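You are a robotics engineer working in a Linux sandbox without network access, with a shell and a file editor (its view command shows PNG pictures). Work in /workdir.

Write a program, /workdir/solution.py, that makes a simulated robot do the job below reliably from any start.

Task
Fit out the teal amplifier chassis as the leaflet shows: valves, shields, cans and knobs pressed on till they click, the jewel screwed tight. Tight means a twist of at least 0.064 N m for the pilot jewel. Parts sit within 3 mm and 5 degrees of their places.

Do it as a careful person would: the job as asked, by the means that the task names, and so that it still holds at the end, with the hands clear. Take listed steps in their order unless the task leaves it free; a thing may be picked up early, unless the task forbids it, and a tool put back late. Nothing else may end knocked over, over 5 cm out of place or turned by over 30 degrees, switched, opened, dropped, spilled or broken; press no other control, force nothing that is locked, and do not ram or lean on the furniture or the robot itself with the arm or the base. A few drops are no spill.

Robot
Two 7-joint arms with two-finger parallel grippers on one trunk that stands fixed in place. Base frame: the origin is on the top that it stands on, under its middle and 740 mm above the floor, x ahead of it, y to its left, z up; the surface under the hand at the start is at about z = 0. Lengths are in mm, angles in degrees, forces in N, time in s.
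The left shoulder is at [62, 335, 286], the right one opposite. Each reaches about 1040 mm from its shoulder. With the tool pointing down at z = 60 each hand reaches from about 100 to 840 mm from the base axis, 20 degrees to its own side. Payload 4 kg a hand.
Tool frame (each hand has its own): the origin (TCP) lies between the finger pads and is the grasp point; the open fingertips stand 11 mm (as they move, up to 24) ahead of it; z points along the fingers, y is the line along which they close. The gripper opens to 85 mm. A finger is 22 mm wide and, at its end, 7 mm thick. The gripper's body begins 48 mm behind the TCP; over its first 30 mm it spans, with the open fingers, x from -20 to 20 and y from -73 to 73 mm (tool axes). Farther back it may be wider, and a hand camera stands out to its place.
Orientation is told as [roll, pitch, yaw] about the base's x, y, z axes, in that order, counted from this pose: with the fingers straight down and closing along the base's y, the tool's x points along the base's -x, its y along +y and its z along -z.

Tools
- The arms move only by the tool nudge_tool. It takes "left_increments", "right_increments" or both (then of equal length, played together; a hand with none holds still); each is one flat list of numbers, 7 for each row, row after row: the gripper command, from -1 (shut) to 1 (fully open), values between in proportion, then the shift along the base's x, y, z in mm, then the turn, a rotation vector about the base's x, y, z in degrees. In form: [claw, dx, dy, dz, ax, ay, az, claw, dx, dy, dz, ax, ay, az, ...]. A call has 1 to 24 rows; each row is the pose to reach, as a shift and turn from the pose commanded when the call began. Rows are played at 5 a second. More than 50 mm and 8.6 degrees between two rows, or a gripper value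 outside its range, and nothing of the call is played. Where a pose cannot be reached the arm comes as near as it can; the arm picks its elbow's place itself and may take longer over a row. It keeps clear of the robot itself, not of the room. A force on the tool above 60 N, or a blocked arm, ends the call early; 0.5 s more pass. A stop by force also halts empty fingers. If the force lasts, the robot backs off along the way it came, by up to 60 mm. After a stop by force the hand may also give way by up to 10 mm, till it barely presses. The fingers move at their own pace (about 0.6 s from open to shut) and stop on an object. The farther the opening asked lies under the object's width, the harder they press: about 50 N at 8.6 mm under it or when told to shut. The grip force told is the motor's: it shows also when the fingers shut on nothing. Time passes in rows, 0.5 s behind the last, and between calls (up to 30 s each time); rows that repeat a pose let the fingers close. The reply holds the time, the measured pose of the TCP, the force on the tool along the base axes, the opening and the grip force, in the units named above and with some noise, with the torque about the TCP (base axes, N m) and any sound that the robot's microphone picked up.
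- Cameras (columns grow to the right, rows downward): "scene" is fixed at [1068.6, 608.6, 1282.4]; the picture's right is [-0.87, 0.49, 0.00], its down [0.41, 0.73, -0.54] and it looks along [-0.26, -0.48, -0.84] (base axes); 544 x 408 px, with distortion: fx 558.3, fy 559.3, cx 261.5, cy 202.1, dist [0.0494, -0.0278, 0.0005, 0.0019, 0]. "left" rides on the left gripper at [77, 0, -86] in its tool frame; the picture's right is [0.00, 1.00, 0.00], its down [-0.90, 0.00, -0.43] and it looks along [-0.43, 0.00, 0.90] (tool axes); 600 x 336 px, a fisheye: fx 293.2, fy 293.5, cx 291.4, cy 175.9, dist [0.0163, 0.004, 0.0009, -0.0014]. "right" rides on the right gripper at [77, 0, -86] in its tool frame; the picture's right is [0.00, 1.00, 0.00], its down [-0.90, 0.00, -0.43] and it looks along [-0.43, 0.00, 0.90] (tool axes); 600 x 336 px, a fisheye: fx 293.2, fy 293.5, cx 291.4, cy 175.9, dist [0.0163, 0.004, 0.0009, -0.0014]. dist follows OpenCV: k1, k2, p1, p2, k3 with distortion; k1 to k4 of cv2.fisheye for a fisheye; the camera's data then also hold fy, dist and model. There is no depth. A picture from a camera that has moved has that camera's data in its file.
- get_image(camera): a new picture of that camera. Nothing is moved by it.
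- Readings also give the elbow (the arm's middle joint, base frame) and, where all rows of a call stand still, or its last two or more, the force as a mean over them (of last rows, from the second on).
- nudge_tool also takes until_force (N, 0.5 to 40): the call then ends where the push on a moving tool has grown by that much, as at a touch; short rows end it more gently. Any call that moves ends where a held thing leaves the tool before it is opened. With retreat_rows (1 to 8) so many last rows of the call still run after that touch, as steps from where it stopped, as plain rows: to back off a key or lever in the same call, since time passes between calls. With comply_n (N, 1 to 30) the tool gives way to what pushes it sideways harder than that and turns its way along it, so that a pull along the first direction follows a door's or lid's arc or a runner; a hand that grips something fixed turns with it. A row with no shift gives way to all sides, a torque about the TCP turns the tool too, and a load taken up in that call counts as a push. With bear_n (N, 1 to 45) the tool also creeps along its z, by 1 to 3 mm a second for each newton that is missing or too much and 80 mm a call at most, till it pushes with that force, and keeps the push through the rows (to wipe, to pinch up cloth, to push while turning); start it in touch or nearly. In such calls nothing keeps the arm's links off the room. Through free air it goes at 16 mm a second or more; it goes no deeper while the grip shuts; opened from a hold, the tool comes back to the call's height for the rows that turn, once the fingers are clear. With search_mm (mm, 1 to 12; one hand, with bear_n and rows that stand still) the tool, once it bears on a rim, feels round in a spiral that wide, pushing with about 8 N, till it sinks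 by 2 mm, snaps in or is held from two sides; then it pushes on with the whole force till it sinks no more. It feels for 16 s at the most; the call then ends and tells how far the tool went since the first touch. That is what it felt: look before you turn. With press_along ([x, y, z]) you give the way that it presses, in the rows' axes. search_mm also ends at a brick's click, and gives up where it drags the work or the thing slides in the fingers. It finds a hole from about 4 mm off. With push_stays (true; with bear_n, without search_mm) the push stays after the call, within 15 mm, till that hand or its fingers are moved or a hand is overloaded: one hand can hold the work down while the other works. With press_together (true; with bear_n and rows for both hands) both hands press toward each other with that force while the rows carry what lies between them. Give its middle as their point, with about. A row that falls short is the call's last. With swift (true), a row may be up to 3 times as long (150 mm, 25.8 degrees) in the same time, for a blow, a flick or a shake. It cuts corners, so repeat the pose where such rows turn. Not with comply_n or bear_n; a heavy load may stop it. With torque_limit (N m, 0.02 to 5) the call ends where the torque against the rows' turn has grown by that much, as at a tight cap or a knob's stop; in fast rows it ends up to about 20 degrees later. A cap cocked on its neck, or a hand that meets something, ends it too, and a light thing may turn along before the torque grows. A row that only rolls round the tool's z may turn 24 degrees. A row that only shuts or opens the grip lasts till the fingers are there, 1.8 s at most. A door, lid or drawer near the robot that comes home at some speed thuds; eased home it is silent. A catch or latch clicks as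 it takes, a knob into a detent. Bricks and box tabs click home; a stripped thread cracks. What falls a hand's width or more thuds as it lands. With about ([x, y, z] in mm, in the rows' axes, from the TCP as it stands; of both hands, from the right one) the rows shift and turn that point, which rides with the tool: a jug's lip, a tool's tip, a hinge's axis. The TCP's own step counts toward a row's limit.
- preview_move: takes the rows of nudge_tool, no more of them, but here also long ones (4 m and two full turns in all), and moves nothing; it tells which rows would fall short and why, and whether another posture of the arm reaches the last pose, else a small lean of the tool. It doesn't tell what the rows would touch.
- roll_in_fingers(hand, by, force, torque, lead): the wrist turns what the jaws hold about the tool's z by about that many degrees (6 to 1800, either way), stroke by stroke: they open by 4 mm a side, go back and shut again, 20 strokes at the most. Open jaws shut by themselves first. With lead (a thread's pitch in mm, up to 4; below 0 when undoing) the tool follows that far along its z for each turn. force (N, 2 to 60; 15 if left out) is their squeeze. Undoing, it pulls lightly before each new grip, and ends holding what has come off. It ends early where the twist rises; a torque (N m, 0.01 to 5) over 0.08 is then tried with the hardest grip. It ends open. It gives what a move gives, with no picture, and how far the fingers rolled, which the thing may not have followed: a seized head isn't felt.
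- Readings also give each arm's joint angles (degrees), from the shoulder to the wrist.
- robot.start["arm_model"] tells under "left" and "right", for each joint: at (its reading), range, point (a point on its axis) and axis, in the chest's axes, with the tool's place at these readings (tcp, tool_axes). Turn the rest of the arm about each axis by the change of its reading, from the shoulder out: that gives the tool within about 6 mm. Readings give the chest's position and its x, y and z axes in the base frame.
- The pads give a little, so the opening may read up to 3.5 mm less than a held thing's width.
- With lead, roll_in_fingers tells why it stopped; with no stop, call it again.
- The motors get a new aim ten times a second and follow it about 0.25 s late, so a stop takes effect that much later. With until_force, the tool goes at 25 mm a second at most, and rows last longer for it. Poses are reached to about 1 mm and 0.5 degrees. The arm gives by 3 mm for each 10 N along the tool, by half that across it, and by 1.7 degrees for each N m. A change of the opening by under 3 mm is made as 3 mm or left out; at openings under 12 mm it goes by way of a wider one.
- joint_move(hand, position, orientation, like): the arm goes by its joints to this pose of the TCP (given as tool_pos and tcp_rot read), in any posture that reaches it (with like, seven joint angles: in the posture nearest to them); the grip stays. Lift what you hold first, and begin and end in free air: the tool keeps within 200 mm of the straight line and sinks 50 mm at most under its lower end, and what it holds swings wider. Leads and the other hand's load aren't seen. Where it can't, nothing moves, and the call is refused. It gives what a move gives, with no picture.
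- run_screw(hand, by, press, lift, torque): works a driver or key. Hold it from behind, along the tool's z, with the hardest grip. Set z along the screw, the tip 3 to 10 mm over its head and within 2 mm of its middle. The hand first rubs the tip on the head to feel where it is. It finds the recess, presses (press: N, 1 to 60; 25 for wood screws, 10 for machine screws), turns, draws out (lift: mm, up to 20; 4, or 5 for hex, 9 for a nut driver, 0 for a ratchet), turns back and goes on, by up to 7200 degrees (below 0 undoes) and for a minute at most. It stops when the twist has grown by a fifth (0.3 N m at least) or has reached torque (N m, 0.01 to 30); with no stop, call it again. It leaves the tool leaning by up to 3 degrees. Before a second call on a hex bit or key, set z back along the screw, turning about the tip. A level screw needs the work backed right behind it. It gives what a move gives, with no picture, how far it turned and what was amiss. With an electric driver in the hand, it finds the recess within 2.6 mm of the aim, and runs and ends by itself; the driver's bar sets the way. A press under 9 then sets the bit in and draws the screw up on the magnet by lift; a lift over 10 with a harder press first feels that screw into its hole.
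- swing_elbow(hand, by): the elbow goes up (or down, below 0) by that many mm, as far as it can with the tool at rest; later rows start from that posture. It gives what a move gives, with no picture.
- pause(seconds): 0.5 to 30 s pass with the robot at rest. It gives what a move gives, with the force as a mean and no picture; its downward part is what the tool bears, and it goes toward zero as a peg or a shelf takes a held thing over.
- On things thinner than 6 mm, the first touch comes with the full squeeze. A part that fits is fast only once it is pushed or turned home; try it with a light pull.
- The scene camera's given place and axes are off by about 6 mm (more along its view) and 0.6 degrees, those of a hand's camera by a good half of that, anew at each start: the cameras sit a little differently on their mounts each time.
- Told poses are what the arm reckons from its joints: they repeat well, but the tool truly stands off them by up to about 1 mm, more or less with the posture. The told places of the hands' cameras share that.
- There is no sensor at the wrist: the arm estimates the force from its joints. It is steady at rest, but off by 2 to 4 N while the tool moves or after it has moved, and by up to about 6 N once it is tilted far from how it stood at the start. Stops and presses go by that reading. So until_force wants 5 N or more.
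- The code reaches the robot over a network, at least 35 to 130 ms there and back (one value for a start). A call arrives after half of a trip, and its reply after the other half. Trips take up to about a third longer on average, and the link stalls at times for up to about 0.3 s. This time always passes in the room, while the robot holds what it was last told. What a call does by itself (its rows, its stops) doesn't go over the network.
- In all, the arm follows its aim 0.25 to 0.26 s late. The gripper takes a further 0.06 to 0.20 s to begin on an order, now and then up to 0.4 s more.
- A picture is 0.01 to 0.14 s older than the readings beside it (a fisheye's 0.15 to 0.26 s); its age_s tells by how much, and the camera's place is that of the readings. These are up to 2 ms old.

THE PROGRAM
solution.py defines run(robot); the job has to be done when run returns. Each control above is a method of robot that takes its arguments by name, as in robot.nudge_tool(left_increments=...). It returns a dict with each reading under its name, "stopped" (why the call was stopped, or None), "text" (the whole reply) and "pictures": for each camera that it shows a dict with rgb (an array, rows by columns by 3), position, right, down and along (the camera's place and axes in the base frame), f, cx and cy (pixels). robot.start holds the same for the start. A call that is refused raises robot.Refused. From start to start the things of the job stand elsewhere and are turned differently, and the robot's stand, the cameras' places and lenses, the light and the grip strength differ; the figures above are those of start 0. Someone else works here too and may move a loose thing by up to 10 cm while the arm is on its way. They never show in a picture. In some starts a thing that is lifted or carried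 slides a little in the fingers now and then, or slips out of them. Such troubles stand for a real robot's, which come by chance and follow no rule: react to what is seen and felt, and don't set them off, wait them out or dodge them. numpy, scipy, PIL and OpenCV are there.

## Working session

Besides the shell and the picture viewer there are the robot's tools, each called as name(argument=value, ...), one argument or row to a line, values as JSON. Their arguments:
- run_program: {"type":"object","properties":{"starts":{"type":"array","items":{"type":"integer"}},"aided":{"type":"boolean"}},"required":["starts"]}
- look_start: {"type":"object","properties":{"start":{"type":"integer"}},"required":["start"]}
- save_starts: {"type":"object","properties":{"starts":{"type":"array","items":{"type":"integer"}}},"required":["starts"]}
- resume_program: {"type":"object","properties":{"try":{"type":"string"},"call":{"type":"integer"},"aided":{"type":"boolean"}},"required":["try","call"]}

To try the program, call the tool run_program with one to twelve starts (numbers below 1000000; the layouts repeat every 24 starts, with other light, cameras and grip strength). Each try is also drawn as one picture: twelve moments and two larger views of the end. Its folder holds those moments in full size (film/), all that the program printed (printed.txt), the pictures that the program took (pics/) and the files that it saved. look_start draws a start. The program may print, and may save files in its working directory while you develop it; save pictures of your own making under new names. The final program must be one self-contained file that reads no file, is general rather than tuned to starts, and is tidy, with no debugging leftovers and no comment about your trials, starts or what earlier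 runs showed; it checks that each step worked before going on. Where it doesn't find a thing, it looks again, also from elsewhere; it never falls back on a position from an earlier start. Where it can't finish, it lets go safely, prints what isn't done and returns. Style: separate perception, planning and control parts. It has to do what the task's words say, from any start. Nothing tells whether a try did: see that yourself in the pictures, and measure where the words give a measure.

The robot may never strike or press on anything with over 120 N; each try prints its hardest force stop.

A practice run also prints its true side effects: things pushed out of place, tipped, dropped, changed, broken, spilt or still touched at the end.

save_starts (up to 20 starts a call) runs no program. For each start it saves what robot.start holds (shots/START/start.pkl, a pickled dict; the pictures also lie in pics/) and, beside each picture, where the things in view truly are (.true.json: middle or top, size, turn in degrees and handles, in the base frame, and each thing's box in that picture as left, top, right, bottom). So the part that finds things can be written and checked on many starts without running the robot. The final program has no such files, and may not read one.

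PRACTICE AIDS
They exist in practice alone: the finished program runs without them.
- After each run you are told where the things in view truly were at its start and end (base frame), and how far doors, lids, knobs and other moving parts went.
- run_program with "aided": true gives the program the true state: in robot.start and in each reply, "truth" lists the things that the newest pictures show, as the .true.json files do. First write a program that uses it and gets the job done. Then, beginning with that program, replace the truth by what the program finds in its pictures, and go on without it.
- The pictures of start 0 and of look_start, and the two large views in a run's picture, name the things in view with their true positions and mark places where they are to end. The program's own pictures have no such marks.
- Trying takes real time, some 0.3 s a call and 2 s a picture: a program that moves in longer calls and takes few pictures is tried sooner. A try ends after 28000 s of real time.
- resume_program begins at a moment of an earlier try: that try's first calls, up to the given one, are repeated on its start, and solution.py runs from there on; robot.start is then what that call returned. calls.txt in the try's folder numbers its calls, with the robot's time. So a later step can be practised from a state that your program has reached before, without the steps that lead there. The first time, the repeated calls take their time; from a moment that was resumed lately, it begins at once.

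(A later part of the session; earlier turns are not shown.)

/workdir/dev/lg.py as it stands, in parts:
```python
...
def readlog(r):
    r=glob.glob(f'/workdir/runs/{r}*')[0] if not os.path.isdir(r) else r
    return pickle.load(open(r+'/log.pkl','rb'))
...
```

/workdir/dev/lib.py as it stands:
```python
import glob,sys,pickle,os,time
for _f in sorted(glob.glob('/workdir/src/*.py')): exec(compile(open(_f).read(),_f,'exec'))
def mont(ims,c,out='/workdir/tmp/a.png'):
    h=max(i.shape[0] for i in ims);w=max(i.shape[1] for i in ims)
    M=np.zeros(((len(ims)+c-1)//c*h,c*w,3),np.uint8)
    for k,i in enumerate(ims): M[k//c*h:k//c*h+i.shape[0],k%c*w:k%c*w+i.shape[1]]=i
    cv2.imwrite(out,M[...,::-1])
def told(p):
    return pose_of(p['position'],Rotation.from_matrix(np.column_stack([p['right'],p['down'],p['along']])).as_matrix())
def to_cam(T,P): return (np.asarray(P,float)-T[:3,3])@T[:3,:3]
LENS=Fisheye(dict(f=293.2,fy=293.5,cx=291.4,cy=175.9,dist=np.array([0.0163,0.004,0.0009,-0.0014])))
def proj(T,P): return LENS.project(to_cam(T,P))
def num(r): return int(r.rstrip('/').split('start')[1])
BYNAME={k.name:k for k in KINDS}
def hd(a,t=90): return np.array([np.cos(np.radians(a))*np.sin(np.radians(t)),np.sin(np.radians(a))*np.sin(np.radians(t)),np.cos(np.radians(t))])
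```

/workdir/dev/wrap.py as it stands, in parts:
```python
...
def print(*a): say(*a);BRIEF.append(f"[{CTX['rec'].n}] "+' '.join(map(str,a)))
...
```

resume_program(
  try="033_start81",
  call=442,
  aided=true,
)

```text
start 81: the program ran to its end; ended at 1021 s after 67 calls; force stops 0; side effects: va shield2 is still touched; picture: runs/039_start81/film.png
truly, at the start (base frame, mm): valve amplifier chassis middle [696.0, 21.0, 62.0], turned 1.0 degrees; small valve middle [656.0, 284.0, 22.0], turned 42.0 degrees; small valve middle [623.0, 461.0, 10.0], turned 69.0 degrees; small valve middle [760.0, 355.0, 22.0], turned 99.0 degrees; valve shield middle [674.0, 335.0, 25.0], turned -131.0 degrees; valve shield middle [677.0, 467.0, 18.0], turned 155.0 degrees; valve shield middle [658.0, -243.0, 25.0], turned -95.0 degrees; power valve middle [682.0, -146.0, 30.0], turned -172.0 degrees; power valve middle [547.0, 455.0, 26.0], turned 43.0 degrees; rectifier valve middle [649.0, -349.0, 21.0], turned -31.0 degrees; capacitor can middle [749.0, -359.0, 16.0], turned -72.0 degrees; capacitor can middle [624.0, -176.0, 28.0], turned -41.0 degrees; control knob middle [504.0, -207.0, 12.0], turned -94.0 degrees; control knob middle [843.0, -155.0, 22.0], turned 134.0 degrees; control knob middle [758.0, 413.0, 22.0], turned -148.0 degrees; control knob middle [612.0, 305.0, 22.0], turned 170.0 degrees
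truly, at the end (base frame, mm): valve amplifier chassis middle [697.0, 21.0, 62.0], turned 1.0 degrees; small valve middle [821.0, 26.0, 88.0], turned -130.0 degrees; small valve middle [697.0, 23.0, 86.0], turned -136.0 degrees; small valve middle [758.0, 24.0, 86.0], turned -138.0 degrees; valve shield middle [675.0, 335.0, 25.0], turned -131.0 degrees; valve shield middle [678.0, 467.0, 18.0], turned 156.0 degrees; valve shield middle [822.0, 25.0, 109.0], turned -138.0 degrees; power valve middle [775.0, 89.0, 105.0], turned 176.0 degrees; power valve middle [707.0, 87.0, 105.0], turned 20.0 degrees; rectifier valve middle [639.0, 86.0, 98.0], turned 68.0 degrees; capacitor can middle [749.0, -359.0, 16.0], turned -72.0 degrees; capacitor can middle [625.0, -176.0, 28.0], turned -54.0 degrees; control knob middle [504.0, -207.0, 12.0], turned -94.0 degrees; control knob middle [843.0, -155.0, 22.0], turned 134.0 degrees; control knob middle [758.0, 413.0, 22.0], turned -148.0 degrees; control knob middle [612.0, 305.0, 22.0], turned 170.0 degrees
2.0, -1.0], 9), ('v', [2.0, -5.0, 12.0], 8)]
(1.5, 0) [2.0, -3.8, 10.9] [-3.0, 1.0, 0.0] [2.0, -4.2, 8.3] -> [0.3, -2.3, 1.0] [-1.0, -1.0, 0.0] 14  [('s', [1.0, 1.0, -1.0], 4), ('v', [1.0, 1.0, 2.0], 4)] stopped in row 5 (right hand): it sank and bears again, or is held from two sides; the com
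     [-0.0, 0.0, -2.0]  [('s', [2.0, 1.0, -1.0], 3), ('v', [1.0, 1.0, 21.0], 4)]
(-1.5, 0) [-1.2, -1.0, 11.8] [2.0, -1.0, 0.0] [-1.0, -0.7, 7.2] -> [0.6, -0.7, 0.4] [-1.0, 0.0, 3.0] 9  [('s', [3.0, 1.0, -1.0], 1), ('v', [2.0, 1.0, 2.0], 3)] stopped in row 5 (right hand): it sank and bears again, or is held from two sides; the com
     [-1.0, 1.0, -1.0]  [('s', [3.0, 1.0, -1.0], 1), ('v', [2.0, -0.0, 21.0], 3)]
(0, 1.5) [0.8, 1.0, 12.6] [-1.0, -1.0, 1.0] [0.8, 1.1, 6.7] -> [0.7, -1.3, 0.2] [-1.0, 2.0, 1.0] 5  [('s', [2.0, 2.0, 0.0], 0), ('v', [2.0, 1.0, 1.0], 2)] stopped in row 5 (right hand): it sank and bears again, or is held from two sides; the com
     [-1.0, 0.0, -1.0]  [('s', [2.0, 2.0, 0.0], 0), ('v', [3.0, 1.0, 21.0], 2)]
(0, -1.5) [-0.7, -0.8, 11.6] [-1.0, 1.0, 0.0] [-0.2, -0.6, 6.6] -> [1.2, -0.5, -0.2] [-2.0, 3.0, 8.0] 18  [('s', [2.0, 2.0, 0.0], 0), ('v', [3.0, 1.0, 1.0], 0)] 
     [0.0, 3.0, -2.0]  [('s', [2.0, 1.0, 0.0], 2), ('v', [2.0, -1.0, 12.0], 0)]
(2, 2) [1.4, 0.6, 12.0] [-0.0, -2.0, -2.0] [2.0, 0.6, 6.4] -> [0.7, 0.0, -0.0] [-1.0, 0.0, 2.0] 6  [('s', [3.0, 2.0, -1.0], 1), ('v', [2.0, 2.0, 1.0], 2)] stopped in row 5 (right hand): it sank and bears again, or is held from two sides; the com
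     [-1.0, 1.0, -1.0]  [('s', [3.0, 2.0, -1.0], 1), ('v', [2.0, 2.0, 21.0], 2)]
(-2, -2) [-0.8, -2.0, 12.7] [1.0, 2.0, 1.0] [-0.8, -1.5, 6.4] -> [1.1, -0.5, -0.1] [-0.0, 1.0, 3.0] 3  [('s', [2.0, 1.0, -1.0], 1), ('v', [2.0, 2.0, 1.0], 1)] stopped in row 5 (right hand): it sank and bears again, or is held from two sides; the com
     [0.0, 2.0, -1.0]  [('s', [2.0, 1.0, -1.0], 1), ('v', [3.0, 1.0, 20.0], 1)]
(2, -2) [1.8, -1.8, 11.8] [-1.0, 2.0, 1.0] [1.8, -1.7, 6.3] -> [-0.2, 2.8, 6.2] [0.0, -6.0, 8.0] 17  [('s', [1.0, 4.0, 0.0], 5), ('v', [1.0, 5.0, 8.0], 2)] 
     [2.0, -3.0, -3.0]  [('s', [-0.0, 5.0, 0.0], 8), ('v', [-0.0, 6.0, 18.0], 2)]
(-2, 2) [-1.5, 3.1, 15.5] [3.0, -1.0, 2.0] [-1.0, 2.4, 6.2] -> [0.7, 0.7, -0.2] [-2.0, 1.0, 3.0] 10  [('s', [3.0, 2.0, 0.0], 2), ('v', [4.0, 1.0, 2.0], 3)] stopped in row 5 (right hand): it sank and bears again, or is held from two sides; the com
     [-0.0, 2.0, -1.0]  [('s', [3.0, 2.0, 0.0], 2), ('v', [4.0, 1.0, 21.0], 3)]
```

```bash
cd /workdir; cut -c1-190 runs/038_start77/printed.txt | head -4; cut -c1-190 runs/039_start81/printed.txt | head -3; python3 - <<'EOF'
import sys;sys.path.insert(0,'/workdir/dev')
from lg import *
D=readlog('033_start76')
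for e in D['log']:
    if 'search_mm' in e['k']: print(e['n'],e['r']['stopped'],[l for l in e['r']['text'].splitlines() if not l.startswith(('left_','right_','chest','time'))], [k for k in e['r'] if not k.startswith(('left_','right_'))]);break
EOF
tail -2 nets/n7.log
```

```text
(0, 0) [0.4, -0.3, 12.4] [-2.0, 0.0, 0.0] [0.5, 0.2, 8.5] -> [-0.8, -1.1, 2.0] [-1.0, 1.0, 2.0] 4  [('s', [1.0, 1.0, -2.0], 0), ('v', [-0.0, 1.0, 1.0], 3)] stopped in row 5 (left hand): it s
     [-1.0, -1.0, -0.0]  [('s', [1.0, 1.0, -2.0], 1), ('v', [-0.0, 1.0, 21.0], 3)]
(1.5, 0) [0.5, -0.2, 11.7] [-3.0, -1.0, 1.0] [0.8, -0.4, 8.5] -> [-0.4, -1.3, 2.1] [-1.0, 1.0, 3.0] 6  [('s', [1.0, 1.0, -2.0], 1), ('v', [-0.0, -0.0, 2.0], 4)] stopped in row 5 (left hand):
     [-1.0, 0.0, 1.0]  [('s', [1.0, 1.0, -2.0], 1), ('v', [-0.0, -0.0, 21.0], 4)]
(0, 0) [0.6, 0.4, 12.3] [0.0, 1.0, 0.0] [1.1, 0.7, 1.0] -> [1.2, 1.4, 0.9] [1.0, 12.0, 6.0] 17  [('s', [2.0, 2.0, -2.0], 1), ('v', [2.0, 1.0, 1.0], 0)] 
     [-1.0, 5.0, -2.0]  [('s', [3.0, -2.0, -1.0], 9), ('v', [2.0, -5.0, 12.0], 8)]
(1.5, 0) [2.0, -3.8, 10.9] [-3.0, 1.0, 0.0] [2.0, -4.2, 8.3] -> [0.3, -2.3, 1.0] [-1.0, -1.0, 0.0] 14  [('s', [1.0, 1.0, -1.0], 4), ('v', [1.0, 1.0, 2.0], 4)] stopped in row 5 (right hand): 
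1025 stopped in row 5 (right hand): it sank and bears again, or is held from two sides; the commanded pose is now the measured one ["right joints allow a turn about the tool's z of: [190.0, -200.0]", 'the right tool went since the first touch: [-1.8, -0.7, -9.6]', 'stops so far: 1', 'stopped in row 5 (right hand): it sank and bears again, or is held from two sides; the commanded pose is now the measured one'] ['stopped', 'text', 'time', "right joints allow a turn about the tool's z of", 'the right tool went since the first touch', 'chest position', 'chest axes', 'stops so far', 'stopped in row 5 (right hand)', 'truth']
5250 1456 ce 0.7633 off 7.31 axis 0.345
5500 1527 ce 0.7776 off 7.58 axis 0.355
```

```bash
cd /workdir; s(){ echo "== $1 $2"; awk -v a=$2 -v b=$3 '{n=substr($1,2)+0} n>=a&&n<=b' runs/033_start$1/trace.txt | cut -c1-220; }; s 75 1035 1166; s 82 815 900; s 76 835 960; s 78 615 700
```

```text
== 75 1035
[1035 t2154]   PRESS_TOP control knob (True, np.float64(-2.171571858252264))
[1045 t2176] PICK left control knob [745.0, 215.0, 22.0] err [-1.4, -0.4, 0.0] tilt 0/0 sure 3.8 lean 15 grip 15 merit 12.7 -> SEAT
[1056 t2196]   held err [0.3, 0.4, -2.3] tilt 0/3 | seen foot moved [0.1, -0.0, 0.9] 0 ev 48
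[1056 t2196]   refit True [-0.4, 0.6] -161.2
[1058 t2200]   held err [0.1, 0.4, -2.1] tilt 0/3 | seen foot moved [0.5, 0.0, 1.2] 1 ev 41
[1058 t2200]   refit True [0.4, -0.1] -161.1
[1066 t2224] control knob: something is in the part's way
[1066 t2224]   RECOVER [('right', None, 'heard: snap')]
[1069 t2229]   held err [1.2, 0.1, -1.7] tilt 0/7 | seen foot moved [0.5, 0.0, 2.5] 1 ev 42
[1072 t2234]   pushes 2 [73.7,-61.1,70.0]@10/4 spiral[73.2,-61.6,70.0]
[1082 t2250] PICK left control knob [606.0, 113.0, 22.0] err [-0.8, -0.7, -0.0] tilt 0/0 sure 3.7 lean 0 grip 0 merit 13.7 -> SEAT
[1090 t2263]   held err [-0.7, -0.2, -0.3] tilt 0/1 | seen foot moved [0.1, 0.0, 0.6] 0 ev 49
[1090 t2263]   refit True [-0.2, 0.1] -161.2
[1092 t2266]   held err [-0.5, -0.9, 0.3] tilt 0/0 | seen foot moved [0.2, -0.0, 0.3] 0 ev 38
[1092 t2266]   refit True [0.1, -0.5] -161.3
[1105 t2281]   pushes 2 [73.6,-60.8,61.3]@10/0 [73.7,-61.4,60.0]@32/7S
[1122 t2327] PICK right control knob [467.0, -391.0, 10.0] err [0.0, -1.1, -0.0] tilt 0/0 sure 3.7 lean 0 grip 0 merit 12.5 -> SEAT
[1132 t2347]   held err [0.6, 0.5, -0.1] tilt 0/0 | seen foot moved [0.2, -0.0, 1.2] 0 ev 48
[1132 t2347]   refit True [-0.6, 1.6] -161.3
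[1134 t2351]   held err [0.3, 0.4, -0.1] tilt 0/0 | seen foot moved [0.3, -0.0, 0.3] 0 ev 35
[1134 t2351]   refit True [0.0, 0.0] -161.3
[1146 t2365]   pushes 2 [134.8,-62.7,61.0]@11/3 [135.0,-63.2,60.0]@32/8S
[1166 t2407] All parts are fitted.
[1166 t2407] cpu 148 calls 1166 pics 241 MB 321
== 82 815
[825 t1460] PICK left control knob [538.0, 465.0, 10.0] err [0.6, 1.1, -0.0] tilt 0/0 sure 3.5 lean 15 grip 15 merit 11.4 -> SEAT
[837 t1488]   held err [-1.2, -0.8, -0.2] tilt 0/0 | seen foot moved [-0.8, -0.0, -1.5] 0 ev 35
[837 t1488]   refit True [4.1, 0.6] -0.6
[839 t1492]   held err [-1.3, -0.5, -0.5] tilt 0/1 | seen foot moved [-0.5, -0.0, -1.0] 0 ev 42
[839 t1492]   refit True [0.1, -0.0] -0.6
[847 t1517] control knob: something is in the part's way
[847 t1517]   RECOVER [('left', "stopped in row 2 (left hand): the force on the tool changed by as much as was asked; the commanded pose now lies on the row's line, as far along as the tool got", ''), ('right', None, 'he
[850 t1527]   held err [-0.3, 0.3, -1.1] tilt 0/8 | seen foot moved [-0.3, 0.0, -0.5] 0 ev 38
[853 t1533]   pushes 2 [74.6,-62.2,71.7]@10/4 spiral[74.0,-55.9,70.0]
[866 t1560] PICK right control knob [617.0, -145.0, 22.0] err [-2.8, 2.3, 0.0] tilt 0/0 sure 3.7 lean 0 grip 0 merit 13.5 -> SEAT
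[875 t1581]   held err [0.7, 2.0, -0.1] tilt 0/0 | seen foot moved [-0.6, 0.0, -2.0] 0 ev 48
[875 t1581]   refit True [-3.3, -1.2] -0.4
[878 t1586]   held err [0.7, 1.8, -0.3] tilt 0/0 | seen foot moved [-0.3, 0.0, -1.5] 0 ev 22
[878 t1586]   refit True [-0.9, 0.5] -0.4
[892 t1608]   pushes 3 [74.4,-61.6,71.8]@11/2 spiral[77.9,-61.1,61.1] [78.3,-60.4,59.2]@31/8S
== 76 835
[843 t1541]   held err [0.6, -0.2, -0.5] tilt 0/1 | seen foot moved [0.3, -0.0, 0.4] 0 ev 17
[843 t1541]   refit True [0.4, -0.7] -65.1
[845 t1544]   held err [0.6, -1.1, -0.4] tilt 0/1 | seen foot moved [-0.0, -0.0, 0.2] 0 ev 51
[845 t1544]   refit True [0.4, -0.0] -64.6
[880 t1587]   pushes 6 [-140.3,-4.3,60.4]@15/6 [-141.4,-6.5,57.1]@29/5 [-143.0,0.4,69.1]@17/5 [-141.4,-4.8,60.0]@17/5 [-142.7,-7.1,56.2]@26/6 [-143.1,-7.1,46.3]@28/2
[881 t1588] capacitor can: the part is not in the mouth of its mount
[881 t1588]   RECOVER [('left', None, 'heard: snap')]
[887 t1603]   held err [-0.4, -1.7, -6.4] tilt 0/2 | seen
[958 t1752]   survey 17 10
== 78 615
[633 t1142]   pushes 9 [-139.6,-4.5,67.8]@14/3 [-140.4,-4.3,68.1]@17/3 [-137.6,-3.8,66.2]@14/3 .. [-140.2,-6.0,66.9]@14/6 [-138.9,-5.2,66.8]@16/5 [-138.2,-4.2,66.0]@17/2 [-140.6,-4.6,66.6]@16/1
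[636 t1145]   held err [1.3, -4.1, -0.9] tilt 0/16 | seen foot moved [1.0, -0.0, -0.5] 0 ev 49
[636 t1145]   refit True [0.5, 0.4] 90.2
[638 t1148]   held err [1.4, -3.9, -1.1] tilt 0/16 | seen foot moved [0.9, -0.0, -0.6] 1 ev 34
[638 t1148]   refit True [-0.3, -0.3] 90.2
[651 t1163]   pushes 3 [-135.5,-3.2,61.7]@15/3 [-135.5,-3.3,61.7]@29/4 [-135.1,-3.0,61.6]@43/4
[652 t1164] capacitor can: the part is not in the mouth of its mount
[652 t1164]   RECOVER [('left', None, 'heard: snap')]
[654 t1167]   held err [-0.6, -4.9, -1.0] tilt 0/17 | seen foot moved [1.1, 0.0, -0.6] 1 ev 40
[673 t1202] PICK right capacitor can [667.0, -406.0, 16.0] err [-0.8, -2.0, -0.2] tilt 90/91 sure 3.6 lean 30 grip 60 merit 10.1 -> SEAT
[681 t1222]   held err [-0.1, -0.9, -1.4] tilt 0/1 | seen foot moved [-1.0, 0.0, -0.0] 0 ev 70
[681 t1222]   refit True [0.0, 0.4] 90.2
[683 t1226]   held err [0.3, -0.4, -1.5] tilt 0/1 | seen foot moved [-1.0, -0.0, -0.8] 1 ev 60
[683 t1226]   refit True [0.4, -0.3] 90.2
[695 t1240]   pushes 3 [-138.5,-4.5,58.1]@14/3 [-138.3,-4.3,57.0]@26/4S [-138.3,-4.3,57.0]@26/4S
```

```bash
cd /workdir && ls && wc -l src/*.py && tail -3 nets/n7.log
```

```text
build.py
data
dev
nets
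pics
runs
shots
solution.py
src
start0
tmp
   256 src/a_models.py
    49 src/b1_camera.py
    60 src/b2_network.py
   135 src/b3_view.py
   135 src/b4_fit.py
   146 src/b5_bench.py
    86 src/c_kinematics.py
   102 src/d1_routes.py
   148 src/d2_grasps.py
   116 src/d3_planner.py
   208 src/e_control.py
   404 src/f_job.py
   669 src/z_weights.py
  2514 total
8250 2286 ce 0.7271 off 7.17 axis 0.345
8500 2358 ce 0.7337 off 7.30 axis 0.345
8750 2429 ce 0.7373 off 7.24 axis 0.344
```

```bash
cd /workdir && cat src/f_job.py
```

```text
# ======================================================================================
# The job
# ======================================================================================

ABOVE_EVERYTHING = Obstacles([(pose_of((0, 0, 268), np.eye(3)), (2000, 2000, 4))])
SURVEY_DISTANCE, CLOSE_DISTANCE, HAND_DISTANCE = 385.0, 195.0, 140.0
VALVE_NUDGE, LIGHT_DAB, DAB_FORCE, GRIP_PUSH, TIP_PUSH = 4.0, 11.0, 16.0, 44.0, 53.0
JEWEL_TORQUE, JEWEL_THREAD = 0.18, 900.0
DAB_ROUNDS, DABS_A_ROUND, MOST_SETBACKS, MOST_MOVES = 3, 8, 9, 25


class Job:
    def __init__(self, robot):
        self.arms = {side: Arm(robot, side) for side in SHOULDERS}
        self.bench = Bench()
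        self.planner = Planner(self.bench)
        self.inspected, self.doubted, self.surveys, self.counted, self.lost_chassis = [], [], 0, 0, False
        self.setbacks, self.moves = collections.Counter(), collections.Counter()

    # Getting about and looking

    def travel(self, arm, goal, obstacles):
        for attempt in range(4):
            arm.raise_elbow()
            if arm.is_tangled or arm.sag > 60 or attempt == 2:
                arm.untangle()
            legs = plan_route(arm.side, arm.pose, goal, arm.twist, arm.spheres, obstacles)
            if legs is None or arm.is_tangled:
                raise Setback("there is no free way")
            arm.follow(legs)
            if arm.held and not arm.is_holding:
                raise Setback("the part slipped out")
            if arm.reply["stopped"]:
                self.lost_chassis = True
                raise Setback("the arm touched something on its way")
            if arm.is_at(goal) and not arm.is_tangled:
                return
        raise Setback("the arm fell short")

    def park(self, arm, obstacles):
        outward = np.sign(SHOULDERS[arm.side][1])
        goal = pose_of((480, 560 * outward, 310), turn(UP, 180) @ TOOL_DOWN)
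        if not arm.is_at(goal, 30, 180):
            self.travel(arm, goal, obstacles)

    def take_turn(self, side, obstacles):
        """The arm of one side, with the other out of its way."""
        for other in self.arms.values():
            if other.side != side:
                self.park(other, obstacles)
        return self.arms[side]

    def look(self, arm, wishes, distance, obstacles, spread=False):
        """Views for wishes of (target, direction to see it from, tool pose to stay near or None)."""
        views, used = [], []
        for target, direction, like in wishes:
            like = arm.pose if like is None else like
            plan = plan_look(arm.side, like, target, direction, distance, arm.spheres, obstacles, used if spread else ())
            if plan:
                with contextlib.suppress(Setback):
                    self.travel(arm, plan[0], obstacles)
                    views.append(arm.view(plan[2]))
                    used.append(plan[1])
        return views

    def survey(self):
        """Look over the whole bench from above, each arm taking its own side, and each time from other places."""
        obstacles = ABOVE_EVERYTHING if self.bench.chassis is None else self.bench.obstacles()
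        views, straying = [], min(self.surveys, 3) / 3
        for side in SHOULDERS:
            arm, outward = self.take_turn(side, obstacles), np.sign(SHOULDERS[side][1])
            if not arm.held:
                arm.set_opening(FULL_OPENING)
            across = np.array([60, 240, 420]) * outward
            targets = [np.array([x, y, 0]) for row, x in enumerate((770, 600, 440, 300)) for y in across[::(-1) ** (row + 1)]]
            strays = straying * self.planner.chance.uniform(-1, 1, (len(targets), 3)) * (1 - UP)
            like = pose_of(np.zeros(3), turn(UP, 180) @ TOOL_DOWN)
            wishes = [(target + 50 * stray, unit(UP + 0.4 * stray[[1, 0, 2]]), like) for target, stray in zip(targets, strays)]
            views += self.look(arm, wishes, SURVEY_DISTANCE - 70 * straying, obstacles)
        self.surveys += 1
        if not (self.bench.board is not None or self.bench.locate_furniture(views)) or not self.bench.locate_chassis(views):
            raise Setback("the chassis is not in sight")
        self.bench.check_fitted(views)
        self.bench.update(views)
        self.inspected, self.counted, self.lost_chassis = [], self.bench.part_count, False
        return views

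    def circle_chassis(self, side):
        """Close views of the chassis from all round."""
        obstacles = self.bench.obstacles()
        wishes = [(apply(self.bench.chassis, [(x, 10, DECK_TOP)])[0], turn(UP, 2 * yaw) @ unit([0.5, 0, 1]),
                   pose_of(np.zeros(3), turn(UP, yaw) @ TOOL_DOWN))
                  for x, yaw in zip((-80, 60, -30, 90, -80, 30), range(55, 306, 50))]
        return self.look(self.take_turn(side, obstacles), wishes, CLOSE_DISTANCE, obstacles)

    def get_to_know_bench(self):
        """Survey the bench, learn from the chassis how the cameras sit on the hands, and read the survey anew with that."""
        views = self.survey()
        close_views = self.circle_chassis("right") + self.circle_chassis("left")
        cameras = [arm.camera for arm in self.arms.values()]
        chassis = fit_layout(self.bench.chassis, self.bench.landmarks(), close_views, cameras, (12, 6, 3, 1.5))[0]
        self.bench.locate_furniture(views)
        self.bench.chassis, self.bench.loose = chassis, []
        self.bench.update(views + close_views)
        self.counted = self.bench.part_count

    def inspect(self, side, part):
        """Look closely at a part from three sides, two of them toward its ends."""
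        obstacles = self.bench.obstacles()
        arm = self.take_turn(side, obstacles)
        level = frame_along(part.axis)[:, 1]
        lengthwise = np.cross(level, UP)
        slant = 1.1 if part.kind is SHIELD and part.tilt > 45 else 0.55
        directions = [unit(UP + slant * lengthwise), unit(UP + 0.3 * level), unit(UP - slant * lengthwise)]
        views = self.look(arm, [(part.centre, direction, None) for direction in directions], CLOSE_DISTANCE, obstacles, True)
        self.inspected += [body for body in self.bench.update(views) if np.linalg.norm(body.centre - part.centre) < 50]
        if part in self.bench.loose:
            self.bench.loose.remove(part)
        if not self.inspected:
            raise Setback("the part is not where it was")

    # Handling parts

    def check_held(self, arm, distance):
        """Look at how the part sits in the fingers. Returns the view and whether the part has moved."""
        view = arm.view(distance, with_held=True)
        if not arm.is_holding:
            raise Setback("the part slipped out")
        seen, ends = find_held(arm.held, view, arm.pose), [0, arm.held.kind.length]
        moved = seen is not None and np.linalg.norm(seen.at(ends) - arm.held.at(ends), axis=1).max() > 3
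        if moved:
            arm.held = seen
        return view, moved

    def pick(self, move):
        part, arm = move.part, self.take_turn(move.side, self.bench.obstacles())
        arm.set_opening(widest_opening(part, move.grasp, self.bench.obstacles(part), WIDE_MARGIN + 6))
        self.travel(arm, shifted(move.grasp, UP * HOVER), self.bench.obstacles())
        seen, explained = fit_body(part, [arm.view(HAND_DISTANCE + HOVER)], (0.5, 0.5, 0.1, 0.3, 0.6))
        self.planner.balked.append(part.centre)
        if explained < 12 or np.linalg.norm(seen.centre - part.centre) > 3.5:
            raise Setback("the part is not where it was")
        if arm.feel_to(move.grasp) > 3:
            raise Setback("something is in the fingers' way")
        arm.set_opening(0)
        arm.held = centred_in_hand(part, arm.pose)
        if not arm.is_holding:
            raise Setback("the fingers missed the part")
        self.planner.balked.pop()
        self.bench.loose.remove(part)
        arm.rise(max(HOVER, hover_for(part.kind)))
        arm.sounds = ""
        return arm

    def hold_over(self, arm, goal, hover):
        """The tool pose that has the held part at a height over a goal, in the goal's attitude."""
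        holds = Holds(goal, np.linalg.inv(arm.held.frame)[None], self.bench.obstacles(), hover, (arm.side,), -1.0)
        if holds.merit[arm.side][0] == -np.inf:
            raise Setback("the part cannot be set down there from this grip")
        return shifted(holds.poses[arm.side][0], UP * hover)

    def bring_over(self, arm, goal, hover):
        """Bring the held part over a goal, and anew if it is then seen to have moved in the fingers. Returns the view."""
        for _ in range(4):
            self.travel(arm, self.hold_over(arm, goal, hover), self.bench.obstacles())
            view, moved = self.check_held(arm, HAND_DISTANCE)
            if not moved:
                return view
        raise Setback("the part does not stay put in the fingers")

    def let_go(self, arm):
        """Open the fingers and lift them. Returns the part as it was held last."""
        part = arm.held.moved(arm.pose)
        arm.set_opening(widest_opening(part, arm.pose, self.bench.obstacles(), WIDE_MARGIN - 4))
        arm.held = None
        arm.rise(HOVER)
        return part

    def set_down(self, arm, goal):
        self.bring_over(arm, goal, 25)
        target = tool_for(arm.held, goal, arm.pose)
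        arm.follow([glide(arm.pose, shifted(target, UP * 10))])
        arm.feel_to(shifted(target, UP * -6), 1.5)
        self.bench.loose.append(Body(goal.kind, self.let_go(arm).centre, goal.axis, 1.0))

    def refit_chassis(self, view):
        self.lost_chassis = not self.bench.refit_chassis(view)
        if self.lost_chassis:
            raise Setback("the chassis is not where it was")

    def line_up(self, arm, place):
        """Bring the held part over its place, looking from high above and from close by. Returns the seated tool pose."""
        hover = hover_for(place.kind)
        high = shifted(self.hold_over(arm, self.bench.seat(place), hover), UP * (100 - hover))
        self.travel(arm, within_reach(arm.side, high, 715), self.bench.obstacles())
        self.refit_chassis(self.check_held(arm, HAND_DISTANCE + 30)[0])
        self.refit_chassis(self.bring_over(arm, self.bench.seat(place), hover))
        return tool_for(arm.held, self.bench.seat(place), arm.pose)

    def dab(self, arm, search, seated):
        """Set the held part on its mount at the search's next spot. Whether it has gone in; if not, it is lifted again."""
        place, seat = search.place, self.bench.seat(search.place).at(0)
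        spot = search.next_spot(seat[:2], seated[:2, 1])
        if arm.feel_to(shifted(seated, (*(spot - seat[:2]), max(search.rim, place.rim) + 4)), keep_aim=True) > 5:
            raise Setback("something is in the part's way")
        if place.kind is SHIELD and np.hypot(*arm.load[:2]) > VALVE_NUDGE:
            search.nudges.append((spot, unit(arm.load[:2])))
            return False
        arm.push(LIGHT_DAB if place.kind in (KNOB, JEWEL) else DAB_FORCE, seated[2, 3] - 5)
        height = arm.foot[2] - seat[2]
        if place.kind.plug and search.is_low(height):
            arm.push(DAB_FORCE + 12, seated[2, 3] - 5)
        elif place.kind in (KNOB, JEWEL) and not search.is_in(height):
            search.dabs.append((spot, spot, height))
            arm.feel_round(4, LIGHT_DAB)
            height = arm.foot[2] - seat[2]
        search.dabs.append((spot, arm.foot[:2], height))
        if "snap" in arm.sounds or height > -5 and search.is_in(height):
            return True
        arm.lift_off(max(search.rim, place.rim) + 4 - height)
        if "pop" in arm.sounds or not arm.is_holding or height <= -5:
            arm.rise(hover_for(place.kind))
            raise Setback("the part has come adrift")
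        return False

    def find_mouth(self, arm, place):
        """Dab the held part on its mount till it sinks in, and look again now and then. Returns the seated tool pose."""
        search = foot = None
        for _ in range(DAB_ROUNDS):
            seated = self.line_up(arm, place)
            arm.tare()
            if search is None or np.linalg.norm(arm.held.at(0) - foot) > 2:
                search, foot = MouthSearch(place), arm.held.at(0)
            for _ in range(2 if place.kind in (KNOB, JEWEL) else DABS_A_ROUND):
                if self.dab(arm, search, seated):
                    return seated
            arm.rise(hover_for(place.kind))
        raise Setback("the part did not find the mouth of its mount")

    def leave_on_mount(self, arm, place, height):
        """Let go of a part that stands in its mount's mouth, some height over its seat."""
        self.let_go(arm)
        part = self.bench.seat(place).moved(pose_of(UP * height, np.eye(3)))
        self.bench.loose.append(part)
        return part

    def press_top(self, part):
        """Press on a standing part with the fingertips. Returns whether it clicked, and how much higher it is than thought."""
        plan = plan_press(part, self.bench.obstacles(part))
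        if plan is None:
            raise Setback("the part's top is out of reach")
        side, opening, touch = plan
        arm = self.take_turn(side, self.bench.obstacles())
        self.travel(arm, shifted(touch, UP * 22), self.bench.obstacles())
        arm.set_opening(opening)
        arm.tare()
        arm.feel_to(shifted(touch, UP * -12), 2)
        arm.push(TIP_PUSH, touch[2, 3] - 10)
        height = arm.pose[2, 3] - touch[2, 3]
        arm.rise(HOVER)
        return "snap" in arm.sounds, height

    def press_on(self, arm, place, seated):
        """Press a part on till it clicks: by the grip, and with the fingertips where that is not firm enough."""
        arm.push(GRIP_PUSH, seated[2, 3] - 6)
        off = arm.foot - self.bench.seat(place).at(0)
        if "snap" not in arm.sounds and (np.hypot(*off[:2]) > 4 or off[2] > 7):
            arm.rise(hover_for(place.kind))
            raise Setback("the part is not in the mouth of its mount")
        part = self.leave_on_mount(arm, place, 2)
        if "snap" not in arm.sounds and not self.press_top(part)[0]:
            raise Setback("the part did not click")
        self.bench.loose.remove(part)

    def press_again(self):
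        """Press the fitted parts that were near a hand when something was heard to come off."""
        for arm in self.arms.values():
            while arm.pops:
                self.doubted += self.bench.fitted_near(*arm.pops.pop())
        while self.doubted:
            place = self.doubted.pop()
            if place in self.bench.fitted and place not in self.doubted:
                part = self.bench.seat(place)
                self.bench.fitted.remove(place)
                self.bench.loose.append(part)
                clicked, height = self.press_top(part)
                if not clicked and not -7 < height < 4:
                    raise Setback("a fitted part has come off")
                self.bench.loose.remove(part)
                self.bench.fitted.append(place)

    def screw_on(self, arm, place, seated):
        """Turn the jewel on, stroke by stroke, till it is found tight twice running, or more often if that is early."""
        part = self.leave_on_mount(arm, place, 1.5)
        plan = plan_strokes(part, self.bench.obstacles(part))
        if plan is None:
            raise Setback("there is no room to turn the jewel")
        side, start, stroke = plan
        arm = self.take_turn(side, self.bench.obstacles())
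        self.travel(arm, shifted(start, UP * 20), self.bench.obstacles())
        arm.set_opening(part.kind.width + 10)
        if arm.feel_to(start) > 3:
            raise Setback("something is in the fingers' way")
        turned, tight_strokes = 0, 0
        while tight_strokes < (2 if turned > JEWEL_THREAD else 4):
            if turned > 2500:
                raise Setback("the jewel does not come tight")
            arm.follow([glide(arm.pose, start)])
            angle, tight = arm.roll(stroke, JEWEL_TORQUE)
            turned, tight_strokes = turned + max(angle, 5), (tight_strokes + 1) * tight
        arm.rise(HOVER)
        self.bench.loose.remove(part)

    def free_hand(self, arm):
        """Put down what an arm still holds, at the worst right below it, and lift the fingers clear."""
        for stop in self.planner.stops_for(arm.held.moved(arm.pose)) if arm.is_holding else ():
            with contextlib.suppress(Setback):
                if arm.is_holding:
                    self.set_down(arm, stop)
        if arm.is_holding:
            arm.feel_to(shifted(arm.pose, -UP * arm.pose[2, 3]))
            self.bench.loose.append(self.let_go(arm))
        elif arm.held or arm.pose[2, 3] < 200:
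            arm.set_opening(max(arm.reading("width") + 6, 30))
            arm.held = None
            arm.rise(HOVER)

    def recover(self):
        """After a setback: free the hands, or look for the chassis if it has moved."""
        for arm in self.arms.values():
            if self.lost_chassis and arm.is_holding:
                arm.rise(100)
            else:
                self.free_hand(arm)
        self.inspected = []
        if self.lost_chassis:
            self.survey()

    # The leaflet's steps

    def next_place(self):
        """Of the first step that is not done, the place with the fewest setbacks; far ones come before near ones."""
        for step in LEAFLET_STEPS:
            if places := [place for place in step if place not in self.bench.fitted]:
                return min(places, key=lambda place: (self.setbacks[place] // 2, -round(self.bench.seat(place).centre[0] / 30)))
        return None

    def advance(self, place):
        """Do the next thing toward filling a place: look for a part, inspect it, or move it."""
        for arm in self.arms.values():
            if arm.held:
                self.free_hand(arm)
        self.press_again()
        if self.bench.part_count < min(self.counted, PART_COUNT):
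            self.survey()
        move = self.planner.next_move(place, 0.4 * self.setbacks[place], self.inspected)
        if move is None:
            self.survey()
            raise Setback("no part is at hand")
        if move.part not in self.inspected:
            return self.inspect(move.side, move.part)
        self.inspected = []
        arm = self.pick(move)
        if not move.final:
            return self.set_down(arm, move.goal)
        seated = self.find_mouth(arm, place)
        (self.screw_on if place.kind is JEWEL else self.press_on)(arm, place, seated)
        self.bench.fitted.append(place)
        self.press_again()

    def work(self):
        for _ in range(3):
            with contextlib.suppress(Setback):
                if self.bench.chassis is None:
                    self.get_to_know_bench()
        while self.bench.chassis is not None and (place := self.next_place()):
            self.moves[place] += 1
            if self.setbacks[place] >= MOST_SETBACKS or self.moves[place] > MOST_MOVES:
                break
            try:
                self.advance(place)
                if not self.next_place():
                    self.bench.check_fitted(self.circle_chassis("left" if self.bench.chassis[1, 3] > 0 else "right"))
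            except Setback as setback:
                print(f"{place.kind.name}: {setback}")
                self.setbacks[place] += 1
                with contextlib.suppress(Setback):
                    self.recover()

    def stand_back(self):
        for arm in self.arms.values():
            with contextlib.suppress(Setback):
                self.free_hand(arm)
                self.park(arm, ABOVE_EVERYTHING if self.bench.chassis is None else self.bench.obstacles())


def run(robot):
    job = Job(robot)
    job.work()
    job.stand_back()
    missing = [place.kind.name for step in LEAFLET_STEPS for place in step if place not in job.bench.fitted]
    print("Not fitted: " + ", ".join(missing) if missing else "All parts are fitted.")
```

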